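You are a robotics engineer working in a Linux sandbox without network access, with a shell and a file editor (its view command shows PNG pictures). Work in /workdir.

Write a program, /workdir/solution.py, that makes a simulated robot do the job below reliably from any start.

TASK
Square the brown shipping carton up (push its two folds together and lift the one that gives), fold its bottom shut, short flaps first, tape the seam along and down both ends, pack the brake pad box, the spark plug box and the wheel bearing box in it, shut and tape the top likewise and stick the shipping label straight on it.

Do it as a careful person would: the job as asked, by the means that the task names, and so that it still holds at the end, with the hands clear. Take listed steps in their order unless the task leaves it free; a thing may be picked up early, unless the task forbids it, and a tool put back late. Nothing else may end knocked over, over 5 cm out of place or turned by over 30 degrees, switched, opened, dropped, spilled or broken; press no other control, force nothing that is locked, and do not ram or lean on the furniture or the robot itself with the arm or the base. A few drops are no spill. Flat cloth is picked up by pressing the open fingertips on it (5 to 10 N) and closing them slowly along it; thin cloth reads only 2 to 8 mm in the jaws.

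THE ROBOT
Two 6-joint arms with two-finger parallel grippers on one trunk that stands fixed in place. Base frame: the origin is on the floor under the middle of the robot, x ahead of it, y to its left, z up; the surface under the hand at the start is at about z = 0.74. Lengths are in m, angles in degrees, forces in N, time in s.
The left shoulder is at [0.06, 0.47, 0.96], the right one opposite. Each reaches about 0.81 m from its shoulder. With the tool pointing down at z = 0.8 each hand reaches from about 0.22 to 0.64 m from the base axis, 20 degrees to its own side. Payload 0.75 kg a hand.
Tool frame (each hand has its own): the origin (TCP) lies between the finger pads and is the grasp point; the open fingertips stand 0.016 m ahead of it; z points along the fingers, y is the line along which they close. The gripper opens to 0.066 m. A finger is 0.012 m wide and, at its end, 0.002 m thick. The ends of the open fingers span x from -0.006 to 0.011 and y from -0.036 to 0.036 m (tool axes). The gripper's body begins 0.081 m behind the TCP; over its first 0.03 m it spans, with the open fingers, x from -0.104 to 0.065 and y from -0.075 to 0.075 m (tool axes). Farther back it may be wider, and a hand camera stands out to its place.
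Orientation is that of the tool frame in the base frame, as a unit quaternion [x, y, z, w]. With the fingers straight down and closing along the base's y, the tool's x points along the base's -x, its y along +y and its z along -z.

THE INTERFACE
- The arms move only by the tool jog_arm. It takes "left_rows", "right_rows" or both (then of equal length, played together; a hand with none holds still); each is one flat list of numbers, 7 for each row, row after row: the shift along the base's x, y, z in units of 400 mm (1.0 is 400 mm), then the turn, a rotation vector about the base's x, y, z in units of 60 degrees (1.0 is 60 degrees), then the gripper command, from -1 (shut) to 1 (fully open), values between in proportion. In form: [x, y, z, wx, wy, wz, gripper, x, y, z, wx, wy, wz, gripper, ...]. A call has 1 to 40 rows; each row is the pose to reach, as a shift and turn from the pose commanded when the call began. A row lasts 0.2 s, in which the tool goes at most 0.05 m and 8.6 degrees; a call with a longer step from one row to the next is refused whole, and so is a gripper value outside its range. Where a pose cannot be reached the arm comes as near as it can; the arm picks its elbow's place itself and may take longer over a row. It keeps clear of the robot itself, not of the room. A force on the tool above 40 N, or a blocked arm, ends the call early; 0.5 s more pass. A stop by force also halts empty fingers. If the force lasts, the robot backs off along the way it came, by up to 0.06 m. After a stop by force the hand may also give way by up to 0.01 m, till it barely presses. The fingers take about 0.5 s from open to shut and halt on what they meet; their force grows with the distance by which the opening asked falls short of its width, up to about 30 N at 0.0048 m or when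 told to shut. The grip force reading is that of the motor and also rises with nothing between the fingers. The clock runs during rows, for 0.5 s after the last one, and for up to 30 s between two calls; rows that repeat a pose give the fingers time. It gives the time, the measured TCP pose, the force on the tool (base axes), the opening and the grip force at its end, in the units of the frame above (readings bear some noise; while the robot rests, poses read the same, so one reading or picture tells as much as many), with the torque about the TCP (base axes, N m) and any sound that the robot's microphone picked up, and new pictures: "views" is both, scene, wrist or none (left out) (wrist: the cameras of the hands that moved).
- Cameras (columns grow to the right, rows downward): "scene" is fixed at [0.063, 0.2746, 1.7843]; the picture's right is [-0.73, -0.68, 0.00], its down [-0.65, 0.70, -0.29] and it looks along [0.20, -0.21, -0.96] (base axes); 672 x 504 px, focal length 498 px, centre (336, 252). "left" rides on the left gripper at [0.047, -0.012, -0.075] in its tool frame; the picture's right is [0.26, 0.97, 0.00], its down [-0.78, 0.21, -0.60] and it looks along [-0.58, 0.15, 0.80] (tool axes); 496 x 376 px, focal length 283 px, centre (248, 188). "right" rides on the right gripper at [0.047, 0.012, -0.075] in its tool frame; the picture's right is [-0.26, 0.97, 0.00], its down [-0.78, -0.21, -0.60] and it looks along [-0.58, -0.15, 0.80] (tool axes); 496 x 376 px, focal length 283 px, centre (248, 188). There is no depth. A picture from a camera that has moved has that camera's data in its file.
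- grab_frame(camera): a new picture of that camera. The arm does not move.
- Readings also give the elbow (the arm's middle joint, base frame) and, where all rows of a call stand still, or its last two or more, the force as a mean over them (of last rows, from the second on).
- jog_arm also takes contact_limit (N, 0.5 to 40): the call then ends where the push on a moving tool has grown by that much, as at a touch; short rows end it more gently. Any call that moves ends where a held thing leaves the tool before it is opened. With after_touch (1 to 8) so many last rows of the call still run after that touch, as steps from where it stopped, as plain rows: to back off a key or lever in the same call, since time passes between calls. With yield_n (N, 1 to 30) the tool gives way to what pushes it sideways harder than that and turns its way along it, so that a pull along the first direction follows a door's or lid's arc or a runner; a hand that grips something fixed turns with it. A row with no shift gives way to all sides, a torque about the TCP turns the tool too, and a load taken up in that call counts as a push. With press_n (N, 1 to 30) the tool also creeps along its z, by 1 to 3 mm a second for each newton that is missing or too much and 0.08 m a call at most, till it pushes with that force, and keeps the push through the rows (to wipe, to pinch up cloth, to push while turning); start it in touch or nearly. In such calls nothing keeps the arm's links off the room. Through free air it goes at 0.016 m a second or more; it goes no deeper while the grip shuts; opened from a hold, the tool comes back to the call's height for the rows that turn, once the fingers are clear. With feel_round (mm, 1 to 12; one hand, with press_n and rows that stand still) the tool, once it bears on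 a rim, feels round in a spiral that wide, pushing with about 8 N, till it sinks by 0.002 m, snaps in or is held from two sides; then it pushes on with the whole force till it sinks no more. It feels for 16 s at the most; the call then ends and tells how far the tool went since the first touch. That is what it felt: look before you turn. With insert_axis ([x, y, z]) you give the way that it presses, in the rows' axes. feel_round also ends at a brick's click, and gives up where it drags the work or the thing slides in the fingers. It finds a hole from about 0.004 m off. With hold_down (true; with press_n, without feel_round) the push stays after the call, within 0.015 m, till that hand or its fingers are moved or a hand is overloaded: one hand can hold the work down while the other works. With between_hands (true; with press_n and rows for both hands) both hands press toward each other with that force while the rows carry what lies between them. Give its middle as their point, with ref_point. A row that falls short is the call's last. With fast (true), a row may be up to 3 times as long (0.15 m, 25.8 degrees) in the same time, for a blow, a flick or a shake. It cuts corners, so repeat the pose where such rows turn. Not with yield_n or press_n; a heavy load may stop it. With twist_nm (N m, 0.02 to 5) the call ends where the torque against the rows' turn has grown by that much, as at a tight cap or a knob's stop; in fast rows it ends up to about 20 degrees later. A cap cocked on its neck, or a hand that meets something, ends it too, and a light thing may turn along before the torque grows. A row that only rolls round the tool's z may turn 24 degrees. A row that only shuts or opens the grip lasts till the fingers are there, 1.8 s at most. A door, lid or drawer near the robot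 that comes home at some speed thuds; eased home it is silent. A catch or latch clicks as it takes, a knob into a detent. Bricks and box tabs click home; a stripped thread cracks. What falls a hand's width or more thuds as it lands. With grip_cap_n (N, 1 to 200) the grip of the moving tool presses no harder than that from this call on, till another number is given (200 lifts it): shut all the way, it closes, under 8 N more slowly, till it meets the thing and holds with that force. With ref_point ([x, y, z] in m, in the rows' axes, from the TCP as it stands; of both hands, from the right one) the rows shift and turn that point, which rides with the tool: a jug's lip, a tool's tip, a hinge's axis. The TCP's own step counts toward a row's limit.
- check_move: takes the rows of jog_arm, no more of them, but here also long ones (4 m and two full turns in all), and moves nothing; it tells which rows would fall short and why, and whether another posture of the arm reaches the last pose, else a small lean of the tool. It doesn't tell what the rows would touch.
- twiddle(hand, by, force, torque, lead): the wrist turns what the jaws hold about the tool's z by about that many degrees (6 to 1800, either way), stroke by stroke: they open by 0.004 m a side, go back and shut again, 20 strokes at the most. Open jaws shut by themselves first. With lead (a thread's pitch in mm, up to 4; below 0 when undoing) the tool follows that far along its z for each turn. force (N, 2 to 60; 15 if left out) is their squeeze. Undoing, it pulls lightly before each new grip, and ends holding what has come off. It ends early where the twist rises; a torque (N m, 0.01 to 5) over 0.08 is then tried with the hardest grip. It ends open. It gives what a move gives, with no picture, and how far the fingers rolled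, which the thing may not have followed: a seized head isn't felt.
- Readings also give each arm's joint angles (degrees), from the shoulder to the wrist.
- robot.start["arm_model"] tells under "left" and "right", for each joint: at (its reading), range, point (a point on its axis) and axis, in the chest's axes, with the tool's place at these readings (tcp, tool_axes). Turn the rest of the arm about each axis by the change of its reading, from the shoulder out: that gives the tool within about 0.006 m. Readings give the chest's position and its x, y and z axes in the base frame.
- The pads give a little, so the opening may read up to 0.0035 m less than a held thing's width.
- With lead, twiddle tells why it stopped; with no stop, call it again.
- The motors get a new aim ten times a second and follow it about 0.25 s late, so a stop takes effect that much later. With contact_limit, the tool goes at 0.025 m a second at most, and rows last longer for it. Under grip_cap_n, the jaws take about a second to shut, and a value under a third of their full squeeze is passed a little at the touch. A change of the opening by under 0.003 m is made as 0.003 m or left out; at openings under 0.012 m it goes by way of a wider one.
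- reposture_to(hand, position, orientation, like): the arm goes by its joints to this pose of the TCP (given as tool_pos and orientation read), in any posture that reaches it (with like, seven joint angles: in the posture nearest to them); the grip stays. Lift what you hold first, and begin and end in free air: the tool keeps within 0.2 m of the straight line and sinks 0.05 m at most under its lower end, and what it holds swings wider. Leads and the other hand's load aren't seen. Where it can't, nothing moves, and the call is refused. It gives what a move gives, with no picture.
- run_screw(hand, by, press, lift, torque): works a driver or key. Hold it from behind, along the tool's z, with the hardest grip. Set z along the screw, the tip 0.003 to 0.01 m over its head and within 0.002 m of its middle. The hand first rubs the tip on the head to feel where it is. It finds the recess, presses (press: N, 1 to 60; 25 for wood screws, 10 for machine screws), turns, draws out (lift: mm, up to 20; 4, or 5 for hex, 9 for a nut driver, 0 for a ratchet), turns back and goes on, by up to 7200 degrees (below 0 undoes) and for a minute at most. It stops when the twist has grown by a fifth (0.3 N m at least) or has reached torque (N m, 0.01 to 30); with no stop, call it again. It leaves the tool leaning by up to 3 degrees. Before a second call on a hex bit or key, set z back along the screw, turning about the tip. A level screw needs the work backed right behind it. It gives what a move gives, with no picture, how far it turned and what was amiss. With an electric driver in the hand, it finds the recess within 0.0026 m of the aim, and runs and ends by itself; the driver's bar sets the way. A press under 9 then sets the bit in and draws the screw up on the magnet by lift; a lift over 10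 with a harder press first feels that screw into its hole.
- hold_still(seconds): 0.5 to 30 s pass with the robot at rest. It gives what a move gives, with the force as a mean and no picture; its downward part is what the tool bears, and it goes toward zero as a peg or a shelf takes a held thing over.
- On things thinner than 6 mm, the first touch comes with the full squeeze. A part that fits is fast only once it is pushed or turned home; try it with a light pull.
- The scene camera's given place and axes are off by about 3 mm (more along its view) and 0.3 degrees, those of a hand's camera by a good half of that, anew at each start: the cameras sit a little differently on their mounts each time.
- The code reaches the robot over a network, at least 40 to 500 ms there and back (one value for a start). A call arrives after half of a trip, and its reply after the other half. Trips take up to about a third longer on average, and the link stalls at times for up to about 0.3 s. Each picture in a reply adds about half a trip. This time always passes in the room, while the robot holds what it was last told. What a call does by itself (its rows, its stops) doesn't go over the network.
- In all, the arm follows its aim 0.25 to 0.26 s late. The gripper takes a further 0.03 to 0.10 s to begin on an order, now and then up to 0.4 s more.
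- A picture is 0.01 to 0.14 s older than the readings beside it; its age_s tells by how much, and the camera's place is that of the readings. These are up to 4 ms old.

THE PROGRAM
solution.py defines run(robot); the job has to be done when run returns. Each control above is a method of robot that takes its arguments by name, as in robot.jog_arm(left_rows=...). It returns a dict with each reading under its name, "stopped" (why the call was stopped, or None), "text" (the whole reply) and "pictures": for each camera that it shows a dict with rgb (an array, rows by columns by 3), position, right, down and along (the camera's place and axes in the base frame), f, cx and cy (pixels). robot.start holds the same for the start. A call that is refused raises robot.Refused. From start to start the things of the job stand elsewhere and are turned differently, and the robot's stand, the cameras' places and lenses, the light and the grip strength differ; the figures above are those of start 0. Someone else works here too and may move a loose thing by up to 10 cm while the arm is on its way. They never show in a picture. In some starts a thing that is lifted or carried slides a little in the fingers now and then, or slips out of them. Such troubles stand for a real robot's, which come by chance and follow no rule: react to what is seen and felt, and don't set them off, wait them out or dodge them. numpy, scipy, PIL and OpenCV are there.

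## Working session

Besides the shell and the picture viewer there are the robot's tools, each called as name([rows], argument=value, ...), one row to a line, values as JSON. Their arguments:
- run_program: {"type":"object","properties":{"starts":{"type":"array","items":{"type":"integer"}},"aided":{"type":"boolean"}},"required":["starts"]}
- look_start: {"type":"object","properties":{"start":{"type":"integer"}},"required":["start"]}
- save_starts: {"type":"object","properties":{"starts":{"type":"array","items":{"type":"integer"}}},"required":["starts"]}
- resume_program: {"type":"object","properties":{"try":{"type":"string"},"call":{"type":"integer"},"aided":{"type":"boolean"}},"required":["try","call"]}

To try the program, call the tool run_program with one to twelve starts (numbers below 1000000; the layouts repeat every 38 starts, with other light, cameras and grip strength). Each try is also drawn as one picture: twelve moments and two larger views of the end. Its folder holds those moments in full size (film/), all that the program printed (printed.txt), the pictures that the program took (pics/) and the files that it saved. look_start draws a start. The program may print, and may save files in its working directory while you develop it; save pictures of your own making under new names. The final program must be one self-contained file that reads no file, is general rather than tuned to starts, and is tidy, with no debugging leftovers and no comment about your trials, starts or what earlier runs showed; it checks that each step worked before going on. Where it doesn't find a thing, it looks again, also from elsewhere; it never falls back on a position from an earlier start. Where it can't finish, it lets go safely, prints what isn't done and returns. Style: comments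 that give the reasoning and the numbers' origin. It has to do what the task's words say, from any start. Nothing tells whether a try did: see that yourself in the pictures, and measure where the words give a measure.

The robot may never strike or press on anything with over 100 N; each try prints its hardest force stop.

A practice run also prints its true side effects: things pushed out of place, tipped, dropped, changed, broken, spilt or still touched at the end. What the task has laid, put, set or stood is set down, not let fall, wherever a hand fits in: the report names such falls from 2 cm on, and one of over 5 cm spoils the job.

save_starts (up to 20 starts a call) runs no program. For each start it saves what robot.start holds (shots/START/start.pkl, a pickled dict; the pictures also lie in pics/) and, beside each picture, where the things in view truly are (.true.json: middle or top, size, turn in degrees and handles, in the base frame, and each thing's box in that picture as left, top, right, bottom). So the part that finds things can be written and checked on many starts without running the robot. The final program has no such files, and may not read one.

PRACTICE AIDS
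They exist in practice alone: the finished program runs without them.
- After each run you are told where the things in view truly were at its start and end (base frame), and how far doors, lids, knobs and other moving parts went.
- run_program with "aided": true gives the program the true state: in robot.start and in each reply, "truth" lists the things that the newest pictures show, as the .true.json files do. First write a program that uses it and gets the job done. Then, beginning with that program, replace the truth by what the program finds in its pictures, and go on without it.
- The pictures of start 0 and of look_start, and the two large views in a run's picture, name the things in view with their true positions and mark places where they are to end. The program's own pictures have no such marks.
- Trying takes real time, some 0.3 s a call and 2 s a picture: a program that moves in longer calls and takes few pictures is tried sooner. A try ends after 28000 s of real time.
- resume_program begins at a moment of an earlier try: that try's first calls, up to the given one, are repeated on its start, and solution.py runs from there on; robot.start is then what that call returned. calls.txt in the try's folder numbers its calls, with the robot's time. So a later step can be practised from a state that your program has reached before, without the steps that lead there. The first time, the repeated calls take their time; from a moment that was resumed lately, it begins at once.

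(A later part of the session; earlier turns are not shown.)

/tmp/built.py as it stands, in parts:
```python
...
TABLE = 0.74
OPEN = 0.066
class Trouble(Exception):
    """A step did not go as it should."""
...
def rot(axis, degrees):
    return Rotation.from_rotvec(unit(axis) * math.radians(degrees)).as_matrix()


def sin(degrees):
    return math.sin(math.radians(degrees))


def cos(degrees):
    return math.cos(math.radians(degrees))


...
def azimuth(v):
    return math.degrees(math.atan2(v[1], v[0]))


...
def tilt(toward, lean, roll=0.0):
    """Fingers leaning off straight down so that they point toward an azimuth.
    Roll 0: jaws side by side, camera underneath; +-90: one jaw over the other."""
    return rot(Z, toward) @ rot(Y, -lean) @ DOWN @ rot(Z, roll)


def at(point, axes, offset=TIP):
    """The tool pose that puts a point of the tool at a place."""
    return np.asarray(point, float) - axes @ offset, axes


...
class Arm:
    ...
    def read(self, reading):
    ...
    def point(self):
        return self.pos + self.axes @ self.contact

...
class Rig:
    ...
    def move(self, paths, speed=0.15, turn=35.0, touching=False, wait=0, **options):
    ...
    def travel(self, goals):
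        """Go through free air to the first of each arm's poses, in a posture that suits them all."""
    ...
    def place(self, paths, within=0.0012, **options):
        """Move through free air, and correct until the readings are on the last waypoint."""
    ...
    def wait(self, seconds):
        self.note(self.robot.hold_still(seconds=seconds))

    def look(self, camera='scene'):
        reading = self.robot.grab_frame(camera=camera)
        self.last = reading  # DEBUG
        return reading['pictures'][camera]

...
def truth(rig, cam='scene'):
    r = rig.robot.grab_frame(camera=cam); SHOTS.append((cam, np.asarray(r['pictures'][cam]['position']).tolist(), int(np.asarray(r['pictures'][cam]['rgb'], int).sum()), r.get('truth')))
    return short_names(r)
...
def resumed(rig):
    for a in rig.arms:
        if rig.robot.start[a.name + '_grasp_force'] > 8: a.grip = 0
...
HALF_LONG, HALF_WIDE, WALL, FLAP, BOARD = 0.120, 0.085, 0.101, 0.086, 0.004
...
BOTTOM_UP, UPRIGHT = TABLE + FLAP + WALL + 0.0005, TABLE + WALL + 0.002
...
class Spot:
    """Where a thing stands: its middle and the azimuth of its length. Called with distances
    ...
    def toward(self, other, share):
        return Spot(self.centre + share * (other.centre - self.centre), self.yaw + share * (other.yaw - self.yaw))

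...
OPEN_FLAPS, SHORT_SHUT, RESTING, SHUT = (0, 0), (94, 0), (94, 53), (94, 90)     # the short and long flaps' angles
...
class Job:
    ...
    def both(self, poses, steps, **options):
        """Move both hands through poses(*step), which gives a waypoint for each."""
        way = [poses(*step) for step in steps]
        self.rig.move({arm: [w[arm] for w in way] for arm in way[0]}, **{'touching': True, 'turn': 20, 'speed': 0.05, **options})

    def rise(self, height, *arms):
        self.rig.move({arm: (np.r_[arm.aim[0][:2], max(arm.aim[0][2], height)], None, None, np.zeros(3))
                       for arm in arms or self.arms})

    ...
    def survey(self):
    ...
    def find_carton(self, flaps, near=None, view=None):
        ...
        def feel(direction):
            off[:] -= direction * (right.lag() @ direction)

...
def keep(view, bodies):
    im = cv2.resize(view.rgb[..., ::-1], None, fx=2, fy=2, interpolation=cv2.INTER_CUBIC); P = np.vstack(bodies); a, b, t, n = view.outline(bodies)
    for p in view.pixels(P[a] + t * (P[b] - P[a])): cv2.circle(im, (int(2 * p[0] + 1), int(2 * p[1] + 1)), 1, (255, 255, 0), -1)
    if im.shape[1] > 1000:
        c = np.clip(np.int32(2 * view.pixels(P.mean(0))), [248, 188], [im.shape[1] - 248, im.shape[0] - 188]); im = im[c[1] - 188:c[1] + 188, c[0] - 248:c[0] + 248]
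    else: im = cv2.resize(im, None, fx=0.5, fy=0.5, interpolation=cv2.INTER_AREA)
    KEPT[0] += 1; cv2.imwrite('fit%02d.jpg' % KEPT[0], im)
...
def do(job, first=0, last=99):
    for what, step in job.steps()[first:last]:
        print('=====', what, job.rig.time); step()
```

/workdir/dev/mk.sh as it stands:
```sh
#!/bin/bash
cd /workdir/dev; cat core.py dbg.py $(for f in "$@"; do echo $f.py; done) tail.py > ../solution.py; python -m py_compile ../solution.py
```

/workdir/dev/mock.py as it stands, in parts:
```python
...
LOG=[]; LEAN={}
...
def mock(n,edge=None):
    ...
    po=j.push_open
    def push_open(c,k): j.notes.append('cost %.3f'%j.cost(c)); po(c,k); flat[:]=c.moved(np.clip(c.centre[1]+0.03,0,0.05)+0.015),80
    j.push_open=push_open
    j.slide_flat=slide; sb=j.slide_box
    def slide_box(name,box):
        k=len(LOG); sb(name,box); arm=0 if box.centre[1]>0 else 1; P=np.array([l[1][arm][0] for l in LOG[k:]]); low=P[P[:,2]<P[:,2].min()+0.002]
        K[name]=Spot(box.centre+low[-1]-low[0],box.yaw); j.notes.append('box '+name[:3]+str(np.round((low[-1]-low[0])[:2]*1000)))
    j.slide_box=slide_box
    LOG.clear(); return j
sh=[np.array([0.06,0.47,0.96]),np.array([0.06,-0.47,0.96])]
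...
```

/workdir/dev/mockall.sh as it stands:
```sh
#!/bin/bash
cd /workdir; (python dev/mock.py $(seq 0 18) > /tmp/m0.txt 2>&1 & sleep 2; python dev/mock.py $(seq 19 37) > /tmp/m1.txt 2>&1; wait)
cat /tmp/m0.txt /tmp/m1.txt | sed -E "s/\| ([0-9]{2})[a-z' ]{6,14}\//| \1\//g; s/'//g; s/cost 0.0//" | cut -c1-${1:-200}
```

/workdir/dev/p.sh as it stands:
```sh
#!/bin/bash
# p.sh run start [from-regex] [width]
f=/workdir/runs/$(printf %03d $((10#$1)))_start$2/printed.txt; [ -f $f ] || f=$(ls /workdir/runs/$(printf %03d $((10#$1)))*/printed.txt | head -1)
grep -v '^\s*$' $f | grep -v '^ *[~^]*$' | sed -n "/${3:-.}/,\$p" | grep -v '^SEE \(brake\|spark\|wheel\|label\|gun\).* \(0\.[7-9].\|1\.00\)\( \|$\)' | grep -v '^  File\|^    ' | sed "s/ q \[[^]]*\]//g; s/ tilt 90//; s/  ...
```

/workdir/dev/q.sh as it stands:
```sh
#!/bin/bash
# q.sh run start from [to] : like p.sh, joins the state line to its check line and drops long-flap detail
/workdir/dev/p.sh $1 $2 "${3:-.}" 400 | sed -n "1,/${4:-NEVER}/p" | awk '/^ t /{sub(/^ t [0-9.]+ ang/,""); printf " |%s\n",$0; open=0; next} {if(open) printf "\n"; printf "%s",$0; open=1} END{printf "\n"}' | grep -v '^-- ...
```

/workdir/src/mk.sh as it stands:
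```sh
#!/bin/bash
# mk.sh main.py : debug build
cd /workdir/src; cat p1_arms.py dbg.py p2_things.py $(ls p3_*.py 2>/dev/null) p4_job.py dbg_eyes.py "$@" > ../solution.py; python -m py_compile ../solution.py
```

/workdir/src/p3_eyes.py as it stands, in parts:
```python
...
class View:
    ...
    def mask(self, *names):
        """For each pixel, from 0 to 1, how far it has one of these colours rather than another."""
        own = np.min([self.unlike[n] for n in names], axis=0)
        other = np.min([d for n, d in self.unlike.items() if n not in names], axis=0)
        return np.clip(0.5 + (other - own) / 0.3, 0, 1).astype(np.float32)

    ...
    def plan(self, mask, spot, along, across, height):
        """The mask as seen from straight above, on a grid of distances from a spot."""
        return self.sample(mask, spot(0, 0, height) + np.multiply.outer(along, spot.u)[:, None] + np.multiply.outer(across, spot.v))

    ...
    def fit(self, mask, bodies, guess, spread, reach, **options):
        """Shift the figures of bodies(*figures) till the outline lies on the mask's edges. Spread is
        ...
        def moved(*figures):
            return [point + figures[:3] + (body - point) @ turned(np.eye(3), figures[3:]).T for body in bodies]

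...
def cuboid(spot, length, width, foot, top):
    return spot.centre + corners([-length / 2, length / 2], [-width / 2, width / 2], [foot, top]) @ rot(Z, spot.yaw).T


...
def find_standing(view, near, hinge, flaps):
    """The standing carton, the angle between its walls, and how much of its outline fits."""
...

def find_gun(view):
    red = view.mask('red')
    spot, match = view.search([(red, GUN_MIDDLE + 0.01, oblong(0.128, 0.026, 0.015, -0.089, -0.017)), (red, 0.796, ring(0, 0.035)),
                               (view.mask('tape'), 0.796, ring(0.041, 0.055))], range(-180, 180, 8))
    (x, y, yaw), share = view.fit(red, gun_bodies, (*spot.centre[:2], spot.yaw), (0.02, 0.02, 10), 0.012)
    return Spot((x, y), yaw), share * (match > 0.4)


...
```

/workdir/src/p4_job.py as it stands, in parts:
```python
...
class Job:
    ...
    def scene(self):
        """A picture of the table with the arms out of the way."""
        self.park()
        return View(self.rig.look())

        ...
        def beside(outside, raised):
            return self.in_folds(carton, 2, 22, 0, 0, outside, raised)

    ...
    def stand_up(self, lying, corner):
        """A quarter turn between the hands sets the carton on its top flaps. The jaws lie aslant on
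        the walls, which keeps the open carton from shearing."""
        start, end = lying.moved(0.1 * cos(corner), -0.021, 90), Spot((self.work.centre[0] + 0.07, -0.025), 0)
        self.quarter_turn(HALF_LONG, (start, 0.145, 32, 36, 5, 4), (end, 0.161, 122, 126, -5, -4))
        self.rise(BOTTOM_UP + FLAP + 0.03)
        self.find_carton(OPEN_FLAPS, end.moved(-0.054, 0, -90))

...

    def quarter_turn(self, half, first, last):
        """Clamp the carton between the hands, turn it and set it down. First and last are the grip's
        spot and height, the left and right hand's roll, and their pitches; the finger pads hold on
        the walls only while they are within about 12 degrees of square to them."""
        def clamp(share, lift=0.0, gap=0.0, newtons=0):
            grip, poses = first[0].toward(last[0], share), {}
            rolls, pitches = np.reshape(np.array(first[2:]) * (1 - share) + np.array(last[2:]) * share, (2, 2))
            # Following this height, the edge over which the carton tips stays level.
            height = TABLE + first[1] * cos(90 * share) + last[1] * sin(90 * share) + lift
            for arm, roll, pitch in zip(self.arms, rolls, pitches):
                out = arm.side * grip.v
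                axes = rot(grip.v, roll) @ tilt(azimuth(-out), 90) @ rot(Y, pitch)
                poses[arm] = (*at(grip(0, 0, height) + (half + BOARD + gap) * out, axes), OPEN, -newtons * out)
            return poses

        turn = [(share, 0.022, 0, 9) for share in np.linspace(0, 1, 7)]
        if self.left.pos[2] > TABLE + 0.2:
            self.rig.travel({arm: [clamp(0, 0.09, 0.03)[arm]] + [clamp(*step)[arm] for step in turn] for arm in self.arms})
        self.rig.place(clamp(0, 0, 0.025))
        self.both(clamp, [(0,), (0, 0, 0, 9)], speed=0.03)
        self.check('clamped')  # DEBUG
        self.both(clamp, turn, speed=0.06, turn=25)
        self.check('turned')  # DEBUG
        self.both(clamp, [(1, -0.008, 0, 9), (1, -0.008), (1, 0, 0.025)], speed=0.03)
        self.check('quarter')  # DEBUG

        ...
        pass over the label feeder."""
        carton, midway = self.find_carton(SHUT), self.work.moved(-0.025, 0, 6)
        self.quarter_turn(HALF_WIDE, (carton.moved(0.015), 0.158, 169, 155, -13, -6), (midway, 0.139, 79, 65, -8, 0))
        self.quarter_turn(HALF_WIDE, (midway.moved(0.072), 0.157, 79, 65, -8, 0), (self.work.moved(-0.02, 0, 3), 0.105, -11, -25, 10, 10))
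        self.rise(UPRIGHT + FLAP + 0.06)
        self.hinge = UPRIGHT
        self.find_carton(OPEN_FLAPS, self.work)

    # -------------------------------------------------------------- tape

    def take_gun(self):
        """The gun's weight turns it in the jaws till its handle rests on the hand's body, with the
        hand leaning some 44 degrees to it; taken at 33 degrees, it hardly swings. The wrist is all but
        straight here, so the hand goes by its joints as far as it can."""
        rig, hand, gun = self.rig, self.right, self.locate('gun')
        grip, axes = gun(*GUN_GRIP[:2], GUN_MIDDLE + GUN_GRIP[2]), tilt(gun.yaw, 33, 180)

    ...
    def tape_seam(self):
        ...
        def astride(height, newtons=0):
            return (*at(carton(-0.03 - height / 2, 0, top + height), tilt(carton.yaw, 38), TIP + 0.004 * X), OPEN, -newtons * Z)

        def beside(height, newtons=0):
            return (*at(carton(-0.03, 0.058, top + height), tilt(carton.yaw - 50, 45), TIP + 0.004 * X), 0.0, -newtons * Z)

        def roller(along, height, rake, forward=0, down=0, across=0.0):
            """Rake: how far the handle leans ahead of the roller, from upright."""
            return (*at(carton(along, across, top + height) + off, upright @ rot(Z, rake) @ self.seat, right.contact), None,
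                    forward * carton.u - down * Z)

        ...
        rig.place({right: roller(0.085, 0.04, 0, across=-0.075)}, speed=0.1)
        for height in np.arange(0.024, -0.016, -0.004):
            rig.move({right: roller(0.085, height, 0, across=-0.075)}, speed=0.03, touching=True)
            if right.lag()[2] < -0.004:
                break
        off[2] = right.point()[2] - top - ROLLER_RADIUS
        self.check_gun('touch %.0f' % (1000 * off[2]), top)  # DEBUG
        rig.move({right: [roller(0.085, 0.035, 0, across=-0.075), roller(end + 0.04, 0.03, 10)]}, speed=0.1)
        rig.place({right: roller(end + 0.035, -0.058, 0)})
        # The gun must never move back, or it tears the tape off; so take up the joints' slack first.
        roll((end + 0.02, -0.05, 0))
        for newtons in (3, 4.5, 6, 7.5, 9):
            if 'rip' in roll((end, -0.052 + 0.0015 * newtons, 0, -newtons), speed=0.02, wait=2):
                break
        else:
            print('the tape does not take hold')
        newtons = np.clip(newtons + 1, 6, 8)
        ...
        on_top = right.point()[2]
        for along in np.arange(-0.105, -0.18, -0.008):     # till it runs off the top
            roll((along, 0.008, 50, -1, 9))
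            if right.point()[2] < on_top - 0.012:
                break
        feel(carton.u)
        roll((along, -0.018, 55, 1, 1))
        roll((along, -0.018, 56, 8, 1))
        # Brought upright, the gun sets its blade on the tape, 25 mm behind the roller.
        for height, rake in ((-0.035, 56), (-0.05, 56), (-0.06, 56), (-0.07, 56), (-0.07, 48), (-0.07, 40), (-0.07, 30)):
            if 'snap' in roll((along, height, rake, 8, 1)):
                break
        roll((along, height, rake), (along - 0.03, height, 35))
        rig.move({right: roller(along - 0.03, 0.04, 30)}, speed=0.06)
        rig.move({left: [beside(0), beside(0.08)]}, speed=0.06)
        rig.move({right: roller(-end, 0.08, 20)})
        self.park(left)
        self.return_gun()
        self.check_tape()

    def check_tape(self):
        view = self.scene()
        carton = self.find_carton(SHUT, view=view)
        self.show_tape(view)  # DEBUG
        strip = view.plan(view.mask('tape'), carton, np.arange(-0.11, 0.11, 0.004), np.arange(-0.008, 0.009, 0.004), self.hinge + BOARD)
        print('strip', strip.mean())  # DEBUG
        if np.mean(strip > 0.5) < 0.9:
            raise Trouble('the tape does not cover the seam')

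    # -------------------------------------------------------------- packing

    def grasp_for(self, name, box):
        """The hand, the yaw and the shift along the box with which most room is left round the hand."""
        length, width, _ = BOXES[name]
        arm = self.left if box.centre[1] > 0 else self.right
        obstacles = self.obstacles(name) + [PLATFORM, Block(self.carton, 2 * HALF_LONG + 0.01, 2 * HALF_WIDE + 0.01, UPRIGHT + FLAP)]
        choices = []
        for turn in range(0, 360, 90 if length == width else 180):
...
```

```bash
cd /workdir; cat > /tmp/main.py <<'E'
def true_carton(j):
    for _ in range(2):
        T = truth(j.rig)
        if 'C' in T and 'back wall' in T: break
    return T
@guarded
def run(robot):
    j = Job(robot); resumed(j.rig); j.survey(); j.carton = j.work
    c = j.find_carton(SHUT); rig = j.rig
    def clamp(roll, pl, pr, lift=0.0, gap=0.0, newtons=0, ex=0):
        poses = {}
        for arm, pitch in zip(j.arms, (pl, pr)):
            out = arm.side * c.v
            axes = rot(c.v, roll) @ tilt(azimuth(-out), 90) @ rot(Y, pitch) @ rot(X, ex)
            poses[arm] = (*at(c(0.0, 0, TABLE + 0.145 + lift) + (HALF_WIDE + BOARD + gap) * out, axes), OPEN, -newtons * out)
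        return poses
    rig.travel({arm: [clamp(45, 0, 0, 0.09, 0.03)[arm]] + [clamp(r, 0, 0)[arm] for r in (45, 0, -45)] for arm in j.arms})
    def tell(w):
        T = truth(rig); k = T.get('C') or T.get('back wall') or {}
        print('  ', w, np.round(np.array(k.get('centre', [0, 0, 0])) * 1000).astype(int), 'yaw', k.get('yaw'), 'tilt', k.get('tilt'), end='')
    for pl, pr, ex, n in [(0, 0, 0, 9), (0, 0, 0, 6), (6, 6, 0, 9), (-6, -6, 0, 9), (12, 12, 0, 9), (-12, -12, 0, 9), (0, 0, 5, 9), (0, 0, -5, 9), (18, 18, 0, 9)]:
        rig.place(clamp(45, pl, pr, 0, 0.025, 0, ex))
        j.both(clamp, [(45, pl, pr, 0, 0, 0, ex), (45, pl, pr, 0, 0, n, ex)], speed=0.03)
        print(pl, pr, ex, n, end=''); tell('clamp')
        j.both(clamp, [(45, pl, pr, 0.04, 0, n, ex), (35, pl, pr, 0.04, 0, n, ex)], speed=0.04); tell('up')
        rig.wait(4); tell('4s')
        j.both(clamp, [(45, pl, pr, 0.04, 0, n, ex), (45, pl, pr, -0.003, 0, n, ex), (45, pl, pr, -0.003, 0, 0, ex), (45, pl, pr, 0, 0.025, 0, ex)], speed=0.04)
        print()
    j.rise(1.05)
E
src/mk.sh /tmp/main.py
```

```text
(no output)
```

resume_program(try="082_start7", call=337, aided=true)

```text
start 7: the program ran to its end; ended at 967 s after 96 calls; force stops 0; side effects: none; picture: runs/083_start7/film.png
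truly, at the start (base frame, m): brown shipping carton middle [0.458, 0.055, 0.742], turned -90.0 degrees; brake pad box middle [0.442, 0.303, 0.755], turned 40.0 degrees; brown shipping carton inside top [0.413, 0.055, 0.828], turned -90.0 degrees; spark plug box middle [0.332, 0.224, 0.752], turned 38.0 degrees; wheel bearing box middle [0.323, -0.34, 0.752], turned -84.0 degrees; shipping label middle [0.543, 0.305, 0.815], turned -90.0 degrees; brown shipping carton back bottom flap middle [0.364, -0.115, 0.752], turned to 0.0 degrees (shut 90.0, open 0.0); brown shipping carton back wall middle [0.458, -0.115, 0.752], turned to 178.0 degrees (shut 90.0, open 0.0); brown shipping carton front bottom flap middle [0.364, 0.055, 0.742], turned to 0.0 degrees (shut 90.0, open 0.0); brown shipping carton left bottom flap middle [0.368, 0.09, 0.749], turned to 0.0 degrees (shut 90.0, open 0.0); brown shipping carton left wall middle [0.458, 0.09, 0.749], turned to 2.0 degrees (shut 90.0, open 0.0); brown shipping carton back top flap middle [0.552, -0.115, 0.752], turned to 0.0 degrees (shut 90.0, open 0.0); label feeder middle [0.569, 0.305, 0.777], turned -90.0 degrees; brown shipping carton left top flap middle [0.548, 0.09, 0.749], turned to 0.0 degrees (shut 90.0, open 0.0); brown shipping carton front top flap middle [0.552, 0.055, 0.742], turned to 0.0 degrees (shut 90.0, open 0.0); red tape gun middle [0.482, -0.381, 0.769], turned 10.0 degrees
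truly, at the end (base frame, m): brown shipping carton middle [0.308, -0.106, 0.876], turned -21.0 degrees; brake pad box middle [0.442, 0.303, 0.755], turned 40.0 degrees; brown shipping carton inside top [0.338, -0.025, 0.921], turned -21.0 degrees; spark plug box middle [0.332, 0.224, 0.752], turned 38.0 degrees; wheel bearing box middle [0.323, -0.34, 0.752], turned -84.0 degrees; shipping label middle [0.543, 0.305, 0.815], turned -90.0 degrees; brown shipping carton back bottom flap middle [0.36, 0.014, 0.927], turned to 90.0 degrees (shut 90.0, open 0.0); brown shipping carton front bottom flap middle [0.323, -0.065, 0.927], turned to 89.3 degrees (shut 90.0, open 0.0); brown shipping carton back wall middle [0.375, 0.054, 0.876], turned to 92.3 degrees (shut 90.0, open 0.0); brown shipping carton right bottom flap middle [0.416, -0.052, 0.923], turned to 89.7 degrees (shut 90.0, open 0.0); brown shipping carton left bottom flap middle [0.267, 0.001, 0.919], turned to 95.0 degrees (shut 90.0, open 0.0); brown shipping carton right wall middle [0.455, -0.069, 0.876], turned to 87.7 degrees (shut 90.0, open 0.0); brown shipping carton left wall middle [0.227, 0.017, 0.876], turned to 87.7 degrees (shut 90.0, open 0.0); brown shipping carton left top flap middle [0.227, 0.017, 0.786], turned to -0.0 degrees (shut 90.0, open 0.0); label feeder middle [0.569, 0.305, 0.777], turned -90.0 degrees; red tape gun middle [0.502, -0.39, 0.769], turned 8.0 degrees
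truly, parts that move: brown shipping carton back bottom flap turns from 90 (shut) to 0 (open) degrees: 0 at the start, 0 to 90.3 on the way, 90 at the end; brown shipping carton back wall turns from 90 (shut) to 0 (open) degrees: 178 at the start, 92.2 to 178 on the way, 92.3 at the end; brown shipping carton front bottom flap turns from 90 (shut) to 0 (open) degrees: 0 at the start, 0 to 89.6 on the way, 89.3 at the end; brown shipping carton left bottom flap turns from 90 (shut) to 0 (open) degrees: 0 at the start, 0 to 95.3 on the way, 95 at the end; brown shipping carton left wall turns from 90 (shut) to 0 (open) degrees: 2 at the start, 2 to 87.8 on the way, 87.7 at the end; brown shipping carton back top flap turns from 90 (shut) to 0 (open) degrees: 0 at the start, -5.3 to 0 on the way, -4.6 at the end; brown shipping carton left top flap turns from 90 (shut) to 0 (open) degrees: 0 at the start, 0 to 0 on the way, -0 at the end; brown shipping carton front top flap turns from 90 (shut) to 0 (open) degrees: 0 at the start, 0 to 0 on the way, 0 at the end
```

```bash
cd /workdir; dev/p.sh 083 7 | tail -12
```

```text
SEE spark (0.3251,0.2222,40.9) 0.63 err -7 -2 3 
SEE carton (0.3443,-0.0266,-21.9) 0.79 corner 87.1 true None {}
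0 0 0 9 clamp [312 -110 876] yaw -21.0 up [313 -110 914] yaw -21.0 tilt 90 4s [313 -110 914] yaw -21.0 tilt 90
0 0 0 6 clamp [310 -108 876] yaw -22.0 up [305 -107 914] yaw -21.0 tilt 92 4s [302 -107 913] yaw -21.0 tilt 92
6 6 0 9 clamp [307 -107 876] yaw -21.0 up [309 -109 914] yaw -20.0 tilt 92 4s [309 -109 914] yaw -20.0 tilt 92
-6 -6 0 9 clamp [306 -108 877] yaw -22.0 up [308 -110 914] yaw -21.0 tilt 90 4s [308 -110 914] yaw -21.0 tilt 90
12 12 0 9 clamp [306 -106 876] yaw -22.0 up [309 -109 916] yaw -20.0 tilt 92 4s [309 -109 916] yaw -20.0 tilt 92
-12 -12 0 9 clamp [307 -109 876] yaw -21.0 up [308 -109 915] yaw -21.0 tilt 90 4s [308 -109 915] yaw -21.0 tilt 90
0 0 5 9 clamp [304 -104 880] yaw -23.0 tilt 91 up [302 -105 916] yaw -22.0 tilt 94 4s [302 -105 916] yaw -22.0 tilt 94
0 0 -5 9 clamp [306 -110 876] yaw -20.0 up [307 -112 913] yaw -20.0 tilt 91 4s [307 -112 913] yaw -20.0 tilt 91
18 18 0 9 clamp [307 -106 877] yaw -20.0 up [311 -109 916] yaw -18.0 tilt 93 4s [311 -109 916] yaw -18.0 tilt 93
```

```bash
cd /workdir
for s in 14 7; do W=120 dev/q.sh 081 $s "tape the bottom" | grep -E '^-- ' | head -16; done
```

```text
-- hover | rol 84 -110 86 | 0 0 0 | F 0 -1 -8 | psi 0 TRUE 97 -96 77 psi -0 | box -12 -1 w21.8 
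-- 161 -48 0 | rol 151 -11 -53 | 2 -2 5 | F 7 9 -3 | psi 0 TRUE 153 8 -62 psi -1 | box -6 -5 w21.8 
-- 136 -46 0 -3 | rol 133 -13 -51 | -4 0 5 | F 11 9 -3 | psi 0 TRUE 138 7 -59 psi 1 | box -6 -5 w22 
-- 136 -46 0 -4 | rol 130 -12 -50 | -1 -1 4 | F 10 8 -3 | psi 0 TRUE 139 6 -60 psi 2 | box -6 -5 w22 
-- 136 -46 0 -6 | rol 122 -10 -51 | 6 -3 5 | F 8 5 -5 | psi -1 TRUE 141 9 -61 psi 4 | box -6 -5 w22.7 
-- 136 -46 0 -8 | rol 116 -7 -50 | 12 -6 4 | F 9 3 -6 | psi -1 TRUE 139 10 -62 psi 5 | box -6 -5 w23.1 
-- 136 -46 0 -9 | rol 116 -8 -50 | 12 -6 4 | F 11 6 -4 | psi -1 TRUE 140 8 -62 psi 5 | box -6 -5 w23.1 
-- hover | rol 85 -110 85 | 0 0 0 | F 4 7 0 | psi 0 TRUE 79 -110 93 psi -1 | box 5 5 w21.8 
-- 161 -48 0 | rol 161 -1 -50 | 1 1 2 | F 4 6 -4 | psi 0 TRUE 156 -4 -42 psi -1 | box 10 4 w21.8 
-- 136 -46 0 -3 | rol 142 0 -44 | -5 0 -2 | F 10 8 -2 | psi 1 TRUE 139 -3 -37 psi 1 | box 10 4 w21.9 
-- 136 -46 0 -4 | rol 138 2 -44 | -1 -2 -2 | F 10 7 -3 | psi 1 TRUE 140 -2 -37 psi 2 | box 10 4 w22.1 r
-- 136 -8 0 -6 | rol 123 7 -4 | 14 -7 -4 | F 1 -4 -6 | psi -1 TRUE 132 1 2 psi 4 | box 10 4 w23.1 r
-- 136 2 0 -6 | rol 96 13 8 | 41 -12 -6 | F -5 -7 -8 | psi -2 TRUE 86 7 15 psi -4 | box 10 4 w21.9 
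-- 85 8 8 -3 9 | rol 72 4 7 | 14 -3 1 | F 4 6 5 | psi 7 TRUE 59 -6 11 psi 5 | box 11 5 w21.8 r
-- 55 8 10 -3 10 | rol 43 3 8 | 13 -3 -1 | F 3 6 8 | psi 9 TRUE 29 -7 10 psi 7 | box 11 5 w21.9 r
-- -40 8 30 -1 10 | rol -37 2 12 | -2 -2 -5 | F 3 -4 5 | psi 31 TRUE -34 -21 11 psi 33 | box 10 4 w23.1 r
-- -95 8 48 -1 10 | rol -96 -1 10 | 2 1 2 | F 4 -4 2 | psi 48 TRUE -85 -30 12 psi 53 | box 10 4 w23.6 
-- -103 8 50 -1 9 | rol -105 -3 10 | 3 3 2 | F 4 -5 2 | psi 50 TRUE -93 -31 12 psi 55 | box 10 4 w23.6 s
-- -111 8 50 -1 9 | rol -113 -3 9 | 3 3 2 | F 5 -6 0 | psi 50 TRUE -100 -31 13 psi 55 | box 10 4 w23.6 
-- -119 8 50 -1 9 | rol -122 -2 9 | 4 2 3 | F 4 -6 0 | psi 50 TRUE -108 -30 13 psi 55 | box 10 4 w23.6 
-- -127 8 50 -1 9 | rol -130 -2 9 | 4 3 3 | F 6 -6 0 | psi 50 TRUE -116 -33 13 psi 55 | box 10 4 w23.6 
-- -135 8 50 -1 9 | rol -146 -7 -4 | 12 7 16 | F 4 -6 -6 | psi 49 TRUE -160 -39 -25 psi 43 | box 10 4 w22.3 
-- -135 -18 55 1 1 | rol -143 0 -8 | -4 0 -6 | F 5 -7 -5 | psi 55 TRUE -155 -32 -31 psi 49 | box 10 4 w22.3 
```

```bash
cd /workdir; python - <<'E'
import re
p='src/p4_job.py'; s=open(p).read()
a=s.index("    def quarter_turn("); b=s.index("    # -------------------------------------------------------------- tape")
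s=s[:a]+'''    def quarter_turn(self, half, first, last, rolls, by, left_opening):
        """Clamp the carton between the hands, turn it and set it down. First and last are the grip's
        spot and height and the hands' pitch. The hands are never quite square to the walls: with
        their jaws parallel, only one fingertip of each may touch, and the carton would swing between
        these two. So the jaws lie crosswise, or one hand is shut."""
        def clamp(share, lift=0.0, gap=0.0, newtons=0):
            grip, pitch, poses = first[0].toward(last[0], share), first[2] + share * (last[2] - first[2]), {}
            # Following this height, the edge over which the carton tips stays level.
            height = TABLE + first[1] * cos(90 * share) + last[1] * sin(90 * share) + lift
            for arm, roll, opening in zip(self.arms, rolls, (left_opening, OPEN)):
                out = arm.side * grip.v
                axes = rot(grip.v, roll + by * share) @ tilt(azimuth(-out), 90)
                axes = rot(grip.u, arm.side * pitch) @ axes
                poses[arm] = (*at(grip(0, 0, height) + (half + BOARD + gap) * out, axes), opening, -newtons * out)
            return poses

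        turn = [(share, 0.022, 0, 9) for share in np.linspace(0, 1, 7)]
        self.rig.travel({arm: [clamp(0, 0.12, 0.03)[arm]] + [clamp(*step)[arm] for step in turn] for arm in self.arms})
        self.rig.place(clamp(0, 0, 0.025))
        self.both(clamp, [(0,), (0, 0, 0, 9)], speed=0.03)
        self.check('clamped')  # DEBUG
        self.both(clamp, turn, speed=0.06, turn=25)
        self.check('turned')  # DEBUG
        self.both(clamp, [(1, -0.008, 0, 9), (1, -0.008), (1, 0, 0.03)], speed=0.03)
        self.check('quarter')  # DEBUG
        self.rise(TABLE + 0.32)

    def turn_over(self):
        """Two quarter turns about the carton's width, with a look and a new grip in between."""
        for _ in range(5):
            view = self.scene()
            on_end, share = find_on_end(view, self.work)
            print('on end', on_end, share, find_standing(view, self.carton, self.hinge, SHUT)[2])  # DEBUG
            if share > max(0.55, find_standing(view, self.carton, self.hinge, SHUT)[2]):
                # The grip ends at the walls' rim, as high as it can be, for the hands to stay off the table.
                self.quarter_turn(HALF_WIDE, (on_end, 0.145, 2), (self.work.moved(-0.021, 0, 3), 0.0955, 8), (90, 90), -90, 0.0)
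                self.carton, self.hinge = self.work, UPRIGHT
            elif self.taped(view, self.find_carton(SHUT, view=view)) > 0.5:
                self.quarter_turn(HALF_WIDE, (self.carton.moved(0.015), 0.148, 3), (self.work.moved(-0.025, 0, 12), 0.139, 3), (45, 45), -90, 0.0)
            else:
                return
        raise Trouble('the carton does not turn over')

'''+s[b:]
s=s.replace('''        self.quarter_turn(HALF_LONG, (start, 0.145, 32, 36, 5, 4), (end, 0.161, 122, 126, -5, -4))
        self.rise(BOTTOM_UP + FLAP + 0.03)
''','''        self.quarter_turn(HALF_LONG, (start, 0.14, 5), (end, 0.161, 5), (-45, 45), 90, OPEN)
''')
s=s.replace('''        """A quarter turn between the hands sets the carton on its top flaps. The jaws lie aslant on
        the walls, which keeps the open carton from shearing."""''','''        """A quarter turn between the hands sets the carton on its top flaps. Lying crosswise on the
        walls, the jaws also keep the open carton from shearing."""''')
a=s.index("    def check_tape("); b=s.index("    # -------------------------------------------------------------- packing")
s=s[:a]+'''    def taped(self, view, carton):
        """The share of the seam that shows the colour of tape."""
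        strip = view.plan(view.mask('tape'), carton, np.arange(-0.11, 0.11, 0.004), np.arange(-0.008, 0.009, 0.004), self.hinge + BOARD)
        print('strip', np.mean(strip > 0.5))  # DEBUG
        return np.mean(strip > 0.5)

    def check_tape(self):
        view = self.scene()
        carton = self.find_carton(SHUT, view=view)
        self.show_tape(view)  # DEBUG
        if self.taped(view, carton) < 0.9:
            raise Trouble('the tape does not cover the seam')

'''+s[b:]
a=s.index("        rig.place({right: roller(end + 0.035, -0.058, 0)})"); b=s.index("        # Brought upright, the gun sets its blade")
s=s[:a]+'''        # The gun must never move back, or it tears the tape off; coming from below takes up the joints' slack.
        rig.move({right: roller(end + 0.035, -0.066, 0)})
        rig.place({right: roller(end + 0.02, -0.05, 0)}, within=0.002, speed=0.05)
        for newtons, height in ((3, -0.049), (5, -0.047), (6.5, -0.044), (8, -0.04), (9, -0.034)):
            if 'rip' in roll((end, height, 0, -newtons), speed=0.02, wait=2):
                break
        else:
            print('the tape does not take hold')
        newtons = np.clip(newtons + 1, 6, 8)
        roll((end, -0.008, 0, -newtons))
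        on_wall = right.point() @ carton.u
        for height in np.arange(0.002, 0.04, 0.007):       # till the roller runs on to the top
            roll((end, height, 0, -newtons))
            if right.point() @ carton.u < on_wall - 0.012:
                break
        roll((end - 0.012, height + 0.002, 3, -3), (end - 0.022, 0.010, 5, -3, 8), (0.085, 0.008, 8, -3, 9))
        feel(Z)
        roll((0.055, 0.008, 8, -3, 9))
        rig.look('right'); rig.look()  # DEBUG
        rig.move({left: [astride(0), astride(0.045)]}, speed=0.05)
        rig.move({left: [beside(0.045), beside(0.002)]}, speed=0.06)
        rig.move({left: beside(0, 16)}, touching=True)
        # A steep rake under this load would twist the handle in the jaws and steer the roller off the seam.
        for along in (0.0, -0.05, -0.1):
            roll((along, 0.008, 8, -2, 9))
            feel(Z)
            rig.look('right')  # DEBUG
        roll((-0.102, 0.008, 8, -1, 3), (-0.108, 0.008, 50, -1, 3))
        feel(Z)
        on_top = right.point()[2]
        for along in np.arange(-0.116, -0.18, -0.008):     # till it runs off the top
            roll((along, 0.008, 52, -1, 5))
            if right.point()[2] < on_top - 0.006:
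                break
        roll((along - 0.004, -0.012, 55, 0, 1))
        for newtons in (5, 7):
            roll((along, -0.012, 56, newtons, 1))
            feel(carton.u)
'''+s[b:]
s=s.replace("""        for height, rake in ((-0.035, 56), (-0.05, 56), (-0.06, 56), (-0.07, 56), (-0.07, 48), (-0.07, 40), (-0.07, 30)):
            if 'snap' in roll((along, height, rake, 8, 1)):""","""        for height, rake in ((-0.03, 56), (-0.045, 56), (-0.06, 56), (-0.07, 56), (-0.07, 48), (-0.07, 40), (-0.07, 30)):
            if 'snap' in roll((along, height, rake, 7, 1)):""")
open(p,'w').write(s)
p='src/p3_eyes.py'; s=open(p).read()
s=s.replace('''def find_gun(view):''','''def find_on_end(view, near):
    """The carton standing on an end wall, with its top flaps open."""
    def bodies(x, y, yaw):
        return [cuboid(Spot((x, y), yaw), WALL + FLAP + BOARD, 2 * (HALF_WIDE + BOARD), TABLE, TABLE + 2 * (HALF_LONG + BOARD))]

    starts = [near.moved(along, 0, 12) for along in (0.03, -0.02, 0.08)]
    (x, y, yaw), share = max((view.fit(view.mask('card', 'tape'), bodies, (*start.centre[:2], start.yaw), (0.04, 0.04, 15), 0.04)
                              for start in starts), key=lambda fit: fit[1])
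    keep(view, bodies(x, y, yaw))  # DEBUG
    return Spot((x, y), yaw), share


def find_gun(view):''')
open(p,'w').write(s)
E
cat > /tmp/main.py <<'E'
@guarded
def run(robot):
    j = Job(robot); resumed(j.rig); j.survey(); j.carton = j.work
    do(j, 4, 7)
E
src/mk.sh /tmp/main.py; grep -n -E " 31[0-9]\.[0-9] s" runs/081_start14/calls.txt | head; grep "=====" runs/081_start14/printed.txt runs/081_start7/printed.txt; grep -n -E " 31[5-9]\.[0-9] s" runs/081_start7/calls.txt | head -4
```

```text
125:125 312.9 s jog_arm
126:126 314.0 s jog_arm
127:127 314.2 s grab_frame
runs/081_start14/printed.txt:===== square the carton up 0.0
runs/081_start14/printed.txt:===== turn it 147.9
runs/081_start14/printed.txt:===== fold the bottom's short flaps 212.5
runs/081_start14/printed.txt:===== fold the bottom's long flaps 260.3
runs/081_start14/printed.txt:===== tape the bottom 314.0
runs/081_start14/printed.txt:    print('=====', what, job.rig.time); step()
runs/081_start7/printed.txt:===== square the carton up 0.0
runs/081_start7/printed.txt:===== turn it 165.8
runs/081_start7/printed.txt:===== fold the bottom's short flaps 204.1
runs/081_start7/printed.txt:===== fold the bottom's long flaps 255.5
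runs/081_start7/printed.txt:===== tape the bottom 317.8
runs/081_start7/printed.txt:    print('=====', what, job.rig.time); step()
122:122 316.5 s jog_arm
123:123 317.8 s jog_arm
124:124 318.1 s grab_frame
```

```bash
cd /workdir; sed -i 's/(start, 0.14, 5), (end, 0.161, 5)/(start, 0.14, 3), (end, 0.161, 3)/' src/p4_job.py; python - <<'E'
p='dev/mock.py'; s=open(p).read()
s=s.replace("    LOG.clear(); return j","""    turns=[0]; qt=j.quarter_turn
    def quarter(*a): qt(*a); turns[0]+=1; j.flaps=None
    j.quarter_turn=quarter; S.find_on_end=lambda v,near:(near.moved(-0.025,0,12).moved(0.0545),1.0*(turns[0]==2)); S.find_standing=lambda *a:(0,0,0.7); j.taped=lambda *a:1.0*(turns[0]==1)
    LOG.clear(); return j""")
open(p,'w').write(s)
E
src/mk.sh /tmp/main.py; LAST=7 dev/mockall.sh 260
```

```text
0 | 533 | [slide, 14] | r:3@1.04 01r:9@1.06 02r:9@1.06 | 05/367 R plat 0.027@307
1 | 531 | [slide, 00] | 01r:9@1.06 02r:9@1.06 | 04/694 R plat 0.024@116 | 05/365 L near 0.004 label@300 | 05/365 R plat 0.027@305
2 | 531 | [slide, 06] | 00r:10@0.88 01r:9@1.06 02r:9@1.06 | 00/429 R near 0.002 wheel@165 | 05/366 R plat 0.027@306
3 | 534 | [slide, slide, 09] | 01r:9@1.06 02r:9@1.06 | 05/364 R plat 0.027@304
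4 | 502 | [09] | 01r:9@1.06 02r:9@1.06 | 00/317 L near 0.003 label@65 | 05/363 L near -0.001 label@257 | 05/363 R plat 0.027@303
5 | 505 | [01] | 01r:9@1.06 02r:9@1.06 | 05/360 R plat 0.027@300
6 | 518 | [slide, 06] | 00r:8@0.88 01r:9@1.06 02r:9@1.06 | 05/366 R plat 0.027@306
7 | 520 | [slide, 00] | 01r:9@1.06 02r:9@1.06 | 05/366 R plat 0.027@306
8 | 520 | [slide, 00] | 00r:5@0.88 01r:9@1.06 02r:9@1.06 | 00/419 L near 0.005 label@201 | 05/366 R plat 0.027@306
9 | 525 | [slide, 03] | 00r:4@0.88 01r:9@1.06 02r:9@1.06 | 05/365 R plat 0.027@305
10 | 538 | [slide, 00] | 01r:9@1.06 02r:9@1.06 | 00/414 L near 0.006 label@204 | 04/724 R plat 0.026@123 | 05/365 L near 0.004 label@300 | 05/365 R plat 0.027@305
11 | 521 | [slide, 00] | 00r:9@0.88 01r:9@1.06 02r:9@1.06 | 05/363 R plat 0.027@303
12 | 524 | [slide, 00] | 00r:7@0.88 01r:9@1.06 02r:9@1.06 | 05/366 R plat 0.027@306
13 | 527 | [slide, 08] | 00r:15@0.88 01r:9@1.06 02r:9@1.06 | 05/364 R plat 0.027@304
14 | 529 | [slide, 00] | 01r:9@1.06 02r:9@1.06 | 05/366 R plat 0.027@306
15 | 522 | [slide, 00] | r:4@1.04 01r:9@1.06 02r:9@1.06 | 00/416 L near 0.004 label@202 | 04/638 R plat 0.027@102 | 05/366 R plat 0.027@306
16 | 518 | [slide, 00] | 00r:3@0.88 01r:9@1.06 02r:9@1.06 | 05/365 R plat 0.027@305
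17 | 544 | [slide, slide, 06] | 01r:9@1.06 02r:9@1.06 | 05/365 R plat 0.027@305
18 | 520 | [slide, 00] | 01r:9@1.06 02r:9@1.06 | 04/638 R plat 0.024@102 | 05/366 R plat 0.027@306
19 | 524 | [slide, 03] | 00r:2@1.00 01r:18@1.06 02r:13@1.02 04r:4@1.13 | 00/412 L near 0.002 spark@157
20 | 481 | [02] | 01r:9@1.06 02r:9@1.06 | 05/354 R plat 0.027@294
21 | 520 | [slide, 00] | 01r:9@1.06 02r:9@1.06 | 04/638 R plat 0.024@102 | 05/366 R plat 0.027@306
22 | 524 | [slide, 00] | 00r:7@0.88 01r:9@1.06 02r:9@1.06 | 05/366 R plat 0.027@306
23 | 517 | [slide, 03] | 00r:11@0.88 01r:9@1.06 02r:9@1.06 | 05/364 R plat 0.027@304
24 | 531 | [slide, 03] | 01r:9@1.06 02r:9@1.06 | 04/682 R near 0.002 wheel@647 | 05/359 R plat 0.027@299
25 | 480 | [02] | 01r:9@1.06 02r:9@1.06 | 00/326 L near 0.002 spark@66 | 05/365 R plat 0.027@305
26 | 517 | [slide, 00] | 00r:3@0.88 01r:9@1.06 02r:9@1.06 | 05/366 R plat 0.027@306
27 | 535 | [slide, 00] | 01r:9@1.06 02r:9@1.06 | 05/366 R plat 0.027@306
28 | 492 | [01] | 01r:9@1.06 02r:9@1.06 | 05/365 R plat 0.027@305
29 | 514 | [slide, 00] | 00r:7@0.88 01r:9@1.06 02r:9@1.06 | 05/366 R plat 0.027@306
30 | 523 | [slide, 00] | 00r:3@0.88 01r:9@1.06 02r:9@1.06 | 05/366 R plat 0.027@306
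31 | 519 | [slide, 00] | 01r:9@1.06 02r:9@1.06 | 04/630 R near 0.003 wheel@571 | 05/365 R plat 0.027@305
32 | 525 | [slide, 00] | 01r:9@1.06 02r:9@1.06 | 00/411 R near 0.005 wheel@153 | 05/364 R plat 0.027@304
33 | 522 | [slide, 10] | 00r:13@0.88 01r:9@1.06 02r:9@1.06 | 05/366 R plat 0.027@306
34 | 498 | [00] | 01r:9@1.06 02r:9@1.06 | 05/361 R plat 0.027@301
35 | 493 | [09] | 01r:9@1.06 02r:9@1.06 | 00/321 L near 0.001 brake@70 | 00/321 R near 0.002 wheel@70 | 05/363 R plat 0.027@303
36 | 515 | [slide, 02] | 00r:2@0.88 01r:9@1.06 02r:9@1.06 | 04/608 R near 0.003 wheel@571 | 05/366 R plat 0.027@306
37 | 524 | [slide, 00] | 00r:7@0.88 01r:9@1.06 02r:9@1.06 | 05/366 R plat 0.027@306
```

```bash
cd /workdir; sed -i 's/(self.work.moved(-0.021, 0, 3), 0.0955, 8)/(self.work.moved(-0.021, 0, 3), 0.0955, 11)/' src/p4_job.py; src/mk.sh /tmp/main.py
```

```text
(no output)
```

resume_program(try="081_start14", call=126, aided=true)

```text
start 14: the program ran to its end; ended at 575 s after 144 calls; force stops 0; side effects: none; picture: runs/084_start14/film.png
truly, at the start (base frame, m): brown shipping carton middle [0.408, 0.105, 0.742], turned -90.0 degrees; brake pad box middle [0.298, 0.289, 0.755], turned -132.0 degrees; brown shipping carton inside top [0.363, 0.105, 0.828], turned -90.0 degrees; spark plug box middle [0.37, 0.435, 0.752], turned 118.0 degrees; wheel bearing box middle [0.273, -0.29, 0.752], turned -84.0 degrees; shipping label middle [0.493, 0.355, 0.815], turned -90.0 degrees; brown shipping carton back bottom flap middle [0.314, -0.065, 0.752], turned to 0.0 degrees (shut 90.0, open 0.0); label feeder middle [0.519, 0.355, 0.777], turned -90.0 degrees; brown shipping carton back wall middle [0.408, -0.065, 0.752], turned to 178.0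 degrees (shut 90.0, open 0.0); brown shipping carton front bottom flap middle [0.314, 0.105, 0.742], turned to 0.0 degrees (shut 90.0, open 0.0); brown shipping carton left bottom flap middle [0.318, 0.14, 0.749], turned to 0.0 degrees (shut 90.0, open 0.0); brown shipping carton left wall middle [0.408, 0.14, 0.749], turned to 2.0 degrees (shut 90.0, open 0.0); brown shipping carton back top flap middle [0.502, -0.065, 0.752], turned to 0.0 degrees (shut 90.0, open 0.0); brown shipping carton front top flap middle [0.502, 0.105, 0.742], turned to 0.0 degrees (shut 90.0, open 0.0); brown shipping carton left top flap middle [0.498, 0.14, 0.749], turned to 0.0 degrees (shut 90.0, open 0.0); red tape gun middle [0.432, -0.331, 0.769], turned 10.0 degrees
truly, at the end (base frame, m): brown shipping carton middle [0.33, -0.07, 0.864], turned 77.0 degrees; brake pad box middle [0.298, 0.289, 0.755], turned -132.0 degrees; brown shipping carton inside top [0.306, 0.025, 0.86], turned 77.0 degrees; spark plug box middle [0.37, 0.435, 0.752], turned 118.0 degrees; wheel bearing box middle [0.273, -0.29, 0.752], turned -84.0 degrees; shipping label middle [0.493, 0.355, 0.815], turned -90.0 degrees
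truly, parts that move: brown shipping carton back bottom flap turns from 90 (shut) to 0 (open) degrees: 0 at the start, -3.7 to 90.4 on the way, 90.3 at the end; brown shipping carton back wall turns from 90 (shut) to 0 (open) degrees: 178 at the start, 45 to 178 on the way, 92.2 at the end; brown shipping carton front bottom flap turns from 90 (shut) to 0 (open) degrees: 0 at the start, -5.3 to 90.5 on the way, 90.3 at the end; brown shipping carton left bottom flap turns from 90 (shut) to 0 (open) degrees: 0 at the start, 0 to 155.8 on the way, 93.4 at the end; brown shipping carton left wall turns from 90 (shut) to 0 (open) degrees: 2 at the start, 2 to 135 on the way, 87.8 at the end; brown shipping carton back top flap turns from 90 (shut) to 0 (open) degrees: 0 at the start, -1 to 6.2 on the way, 0.2 at the end; brown shipping carton front top flap turns from 90 (shut) to 0 (open) degrees: 0 at the start, -1.6 to 3.5 on the way, 0.6 at the end; brown shipping carton left top flap turns from 90 (shut) to 0 (open) degrees: 0 at the start, 0 to 0 on the way, 0 at the end
```

```bash
cd /workdir; W=150 dev/q.sh 084 14 "tape the bottom"
```

```text
===== tape the bottom 320.9
SEE carton (.3704,-.0037,-23.0) .90 corner 87.9
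close [-18. 6. -8.] [1.2 -4.4 -1.7] .79
CLIP 2 r [-124 7 -46] [-107 7 -63]
 r [0 1 0] F [3 1 1]
width .022
-- hover | rol 84 -111 84 | F 3 6 0 | TRUE 97 -102 75 psi -0 hv -120 t94 box -12 -1 
close [5. 7. -0.] [6.7 2.1 1.5] .74
-- touch 6 | rol 86 -72 18 | F 4 6 5 | TRUE 90 -71 9 psi -0 hv -67 t90 box -7 -5 
-- 136 -49 0 -3 | rol 135 3 -42 | F 10 11 -1 | TRUE 140 5 -51 psi 0 hv 7 t90 
-- 136 -47 0 -5 | rol 132 3 -42 | F 5 0 -6 | TRUE 136 5 -51 psi 1 hv 8 t89 r
-- 136 -8 0 -6 | rol 121 9 13 | F 4 0 0 | TRUE 133 13 2 psi 3 hv 10 t91 rr
-- 136 2 0 -6 | rol 120 13 15 | F 10 11 3 | TRUE 131 11 4 psi 2 hv 11 t91 
-- 136 9 0 -6 | rol 115 17 19 | F 4 3 -3 | TRUE 107 21 9 psi -0 hv 16 t91 
-- 136 16 0 -6 | rol 96 24 21 | F 6 11 -1 | TRUE 101 27 13 psi -1 hv 18 t92 
-- 85 8 8 -3 9 | rol 70 5 18 | F 3 7 9 | TRUE 78 7 9 psi 8 hv 9 t90 r
-- 55 8 8 -3 9 | rol 41 4 17 | F 4 7 7 | TRUE 49 4 10 psi 8 hv 9 t89 r
-- 0 8 8 -2 9 | rol -9 1 17 | F 3 7 6 | TRUE -1 3 10 psi 8 hv 7 t89 r
-- -50 8 8 -2 9 | rol -59 1 16 | F 2 7 6 | TRUE -49 3 9 psi 9 hv 6 t90 rr
-- -100 8 8 -2 9 | rol -109 -2 15 | F 1 -4 0 | TRUE -100 0 10 psi 8 hv 4 t90 r
-- -108 8 50 -1 3 | rol -119 -2 13 | F 5 -8 -7 | TRUE -105 5 16 psi 49 hv 2 t92 
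-- -116 8 52 -1 5 | rol -127 -2 8 | F 5 -7 -6 | TRUE -112 3 12 psi 51 hv 2 t92 
-- -124 8 52 -1 5 | rol -135 -2 7 | F 5 -7 -6 | TRUE -121 5 11 psi 51 hv 2 t92 
-- -132 8 52 -1 5 | rol -142 -3 8 | F 6 -9 -6 | TRUE -129 4 11 psi 51 hv 1 t92 
-- -140 8 52 -1 5 | rol -151 -2 8 | F 6 -8 -7 | TRUE -136 4 12 psi 52 hv 0 t92 
-- -148 8 52 -1 5 | rol -159 -3 8 | F 6 -8 -7 | TRUE -145 4 11 psi 51 hv 0 t92 
-- -156 8 52 -1 5 | rol -166 -2 8 | F 6 -9 -5 | TRUE -153 4 11 psi 51 hv 1 t92 
-- -164 8 52 -1 5 | rol -174 -2 7 | F 7 -9 -6 | TRUE -160 3 11 psi 51 hv 0 t92 
-- -172 8 52 -1 5 | rol -182 -2 8 | F 7 -8 -7 | TRUE -170 4 11 psi 51 hv 1 t92 
-- -176 -12 55 0 1 | rol -178 -1 -1 | F -1 0 -2 | TRUE -165 7 3 psi 55 hv 1 t93 
-- -172 -12 56 5 1 | rol -146 2 2 | F 0 -2 -3 | TRUE -132 9 6 psi 57 hv 12 t93 
-- -172 -12 56 7 1 | rol -140 3 2 | F -13 9 0 | TRUE -128 8 4 psi 56 hv 7 t92 r
-- -172 -30 56 7 1 | rol -138 11 2 | F -14 8 6 | TRUE -128 7 4 psi 56 hv 8 t93 
-- -172 -45 56 7 1 | rol -139 15 -1 | F -13 3 11 | TRUE -128 6 4 psi 59 hv 12 t92 
-- -172 -60 56 7 1 | rol -126 4 -45 | F -4 1 -3 | TRUE -138 -14 -59 psi 48 hv 19 t90 r
-- -172 -70 56 7 1 | rol -124 1 -58 | F -5 -1 -2 | TRUE -138 -14 -70 psi 48 hv 18 t90 
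-- -172 -70 48 7 1 | rol -124 2 -60 | F -10 7 -5 | TRUE -137 -18 -69 psi 42 hv 18 t88 
-- -172 -70 40 7 1 | rol -129 4 -55 | F -11 8 -1 | TRUE -145 -16 -64 psi 34 hv 16 t87 
-- -172 -70 30 7 1 | rol -135 7 -51 | F -11 7 0 | TRUE -150 -15 -56 psi 24 hv 14 t87 
-- -202 -70 35 | rol -172 1 -56 | F 4 -8 -6 | TRUE -177 6 -62 psi 29 hv 5 t90 
SEE carton (.3762,-.0095,-22.9) .84 corner 87.6
strip 1
===== turn the carton over 526.4
on end (.3503,.0023,-22.5) .46285714285714286 .8477011494252874
SEE carton (.3763,-.0095,-22.9) .85 corner 87.7
strip 1
-- clamped l [1 1 1] F [3 10 1] r [2 -2 0] F [-7 -11 3] | 87.8 [.327, -.076, .876] -24 {backB 90, frontB 90, leftB 95, rightB 94} 
-- turned l [0 -1 3] F [2 12 2] r [-7 5 0] F [-2 -14 4] | 87.8 [.324, -.069, .872] 110 tilt 91 {backB 90, frontB 90, rightB 93} 
-- quarter l [0 1 3] F [3 -1 -5] r [0 1 2] F [1 2 -5] | 87.8 [.33, -.07, .864] 77 tilt 92 {backB 90, frontB 90, rightB 92} 
on end (.3997,.0073,-14.2) .5428571428571428 .5684523809523809
SEE carton (.4095,-.0125,-10.5) .57 corner 87.4
strip .4218181818181818
===== set it straight 570.5
SEE carton (.4307,-.0094,-13.8) .49 corner 91.5
Traceback (most recent call last):
<run_path>.Trouble: the carton does not stand as it should
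```

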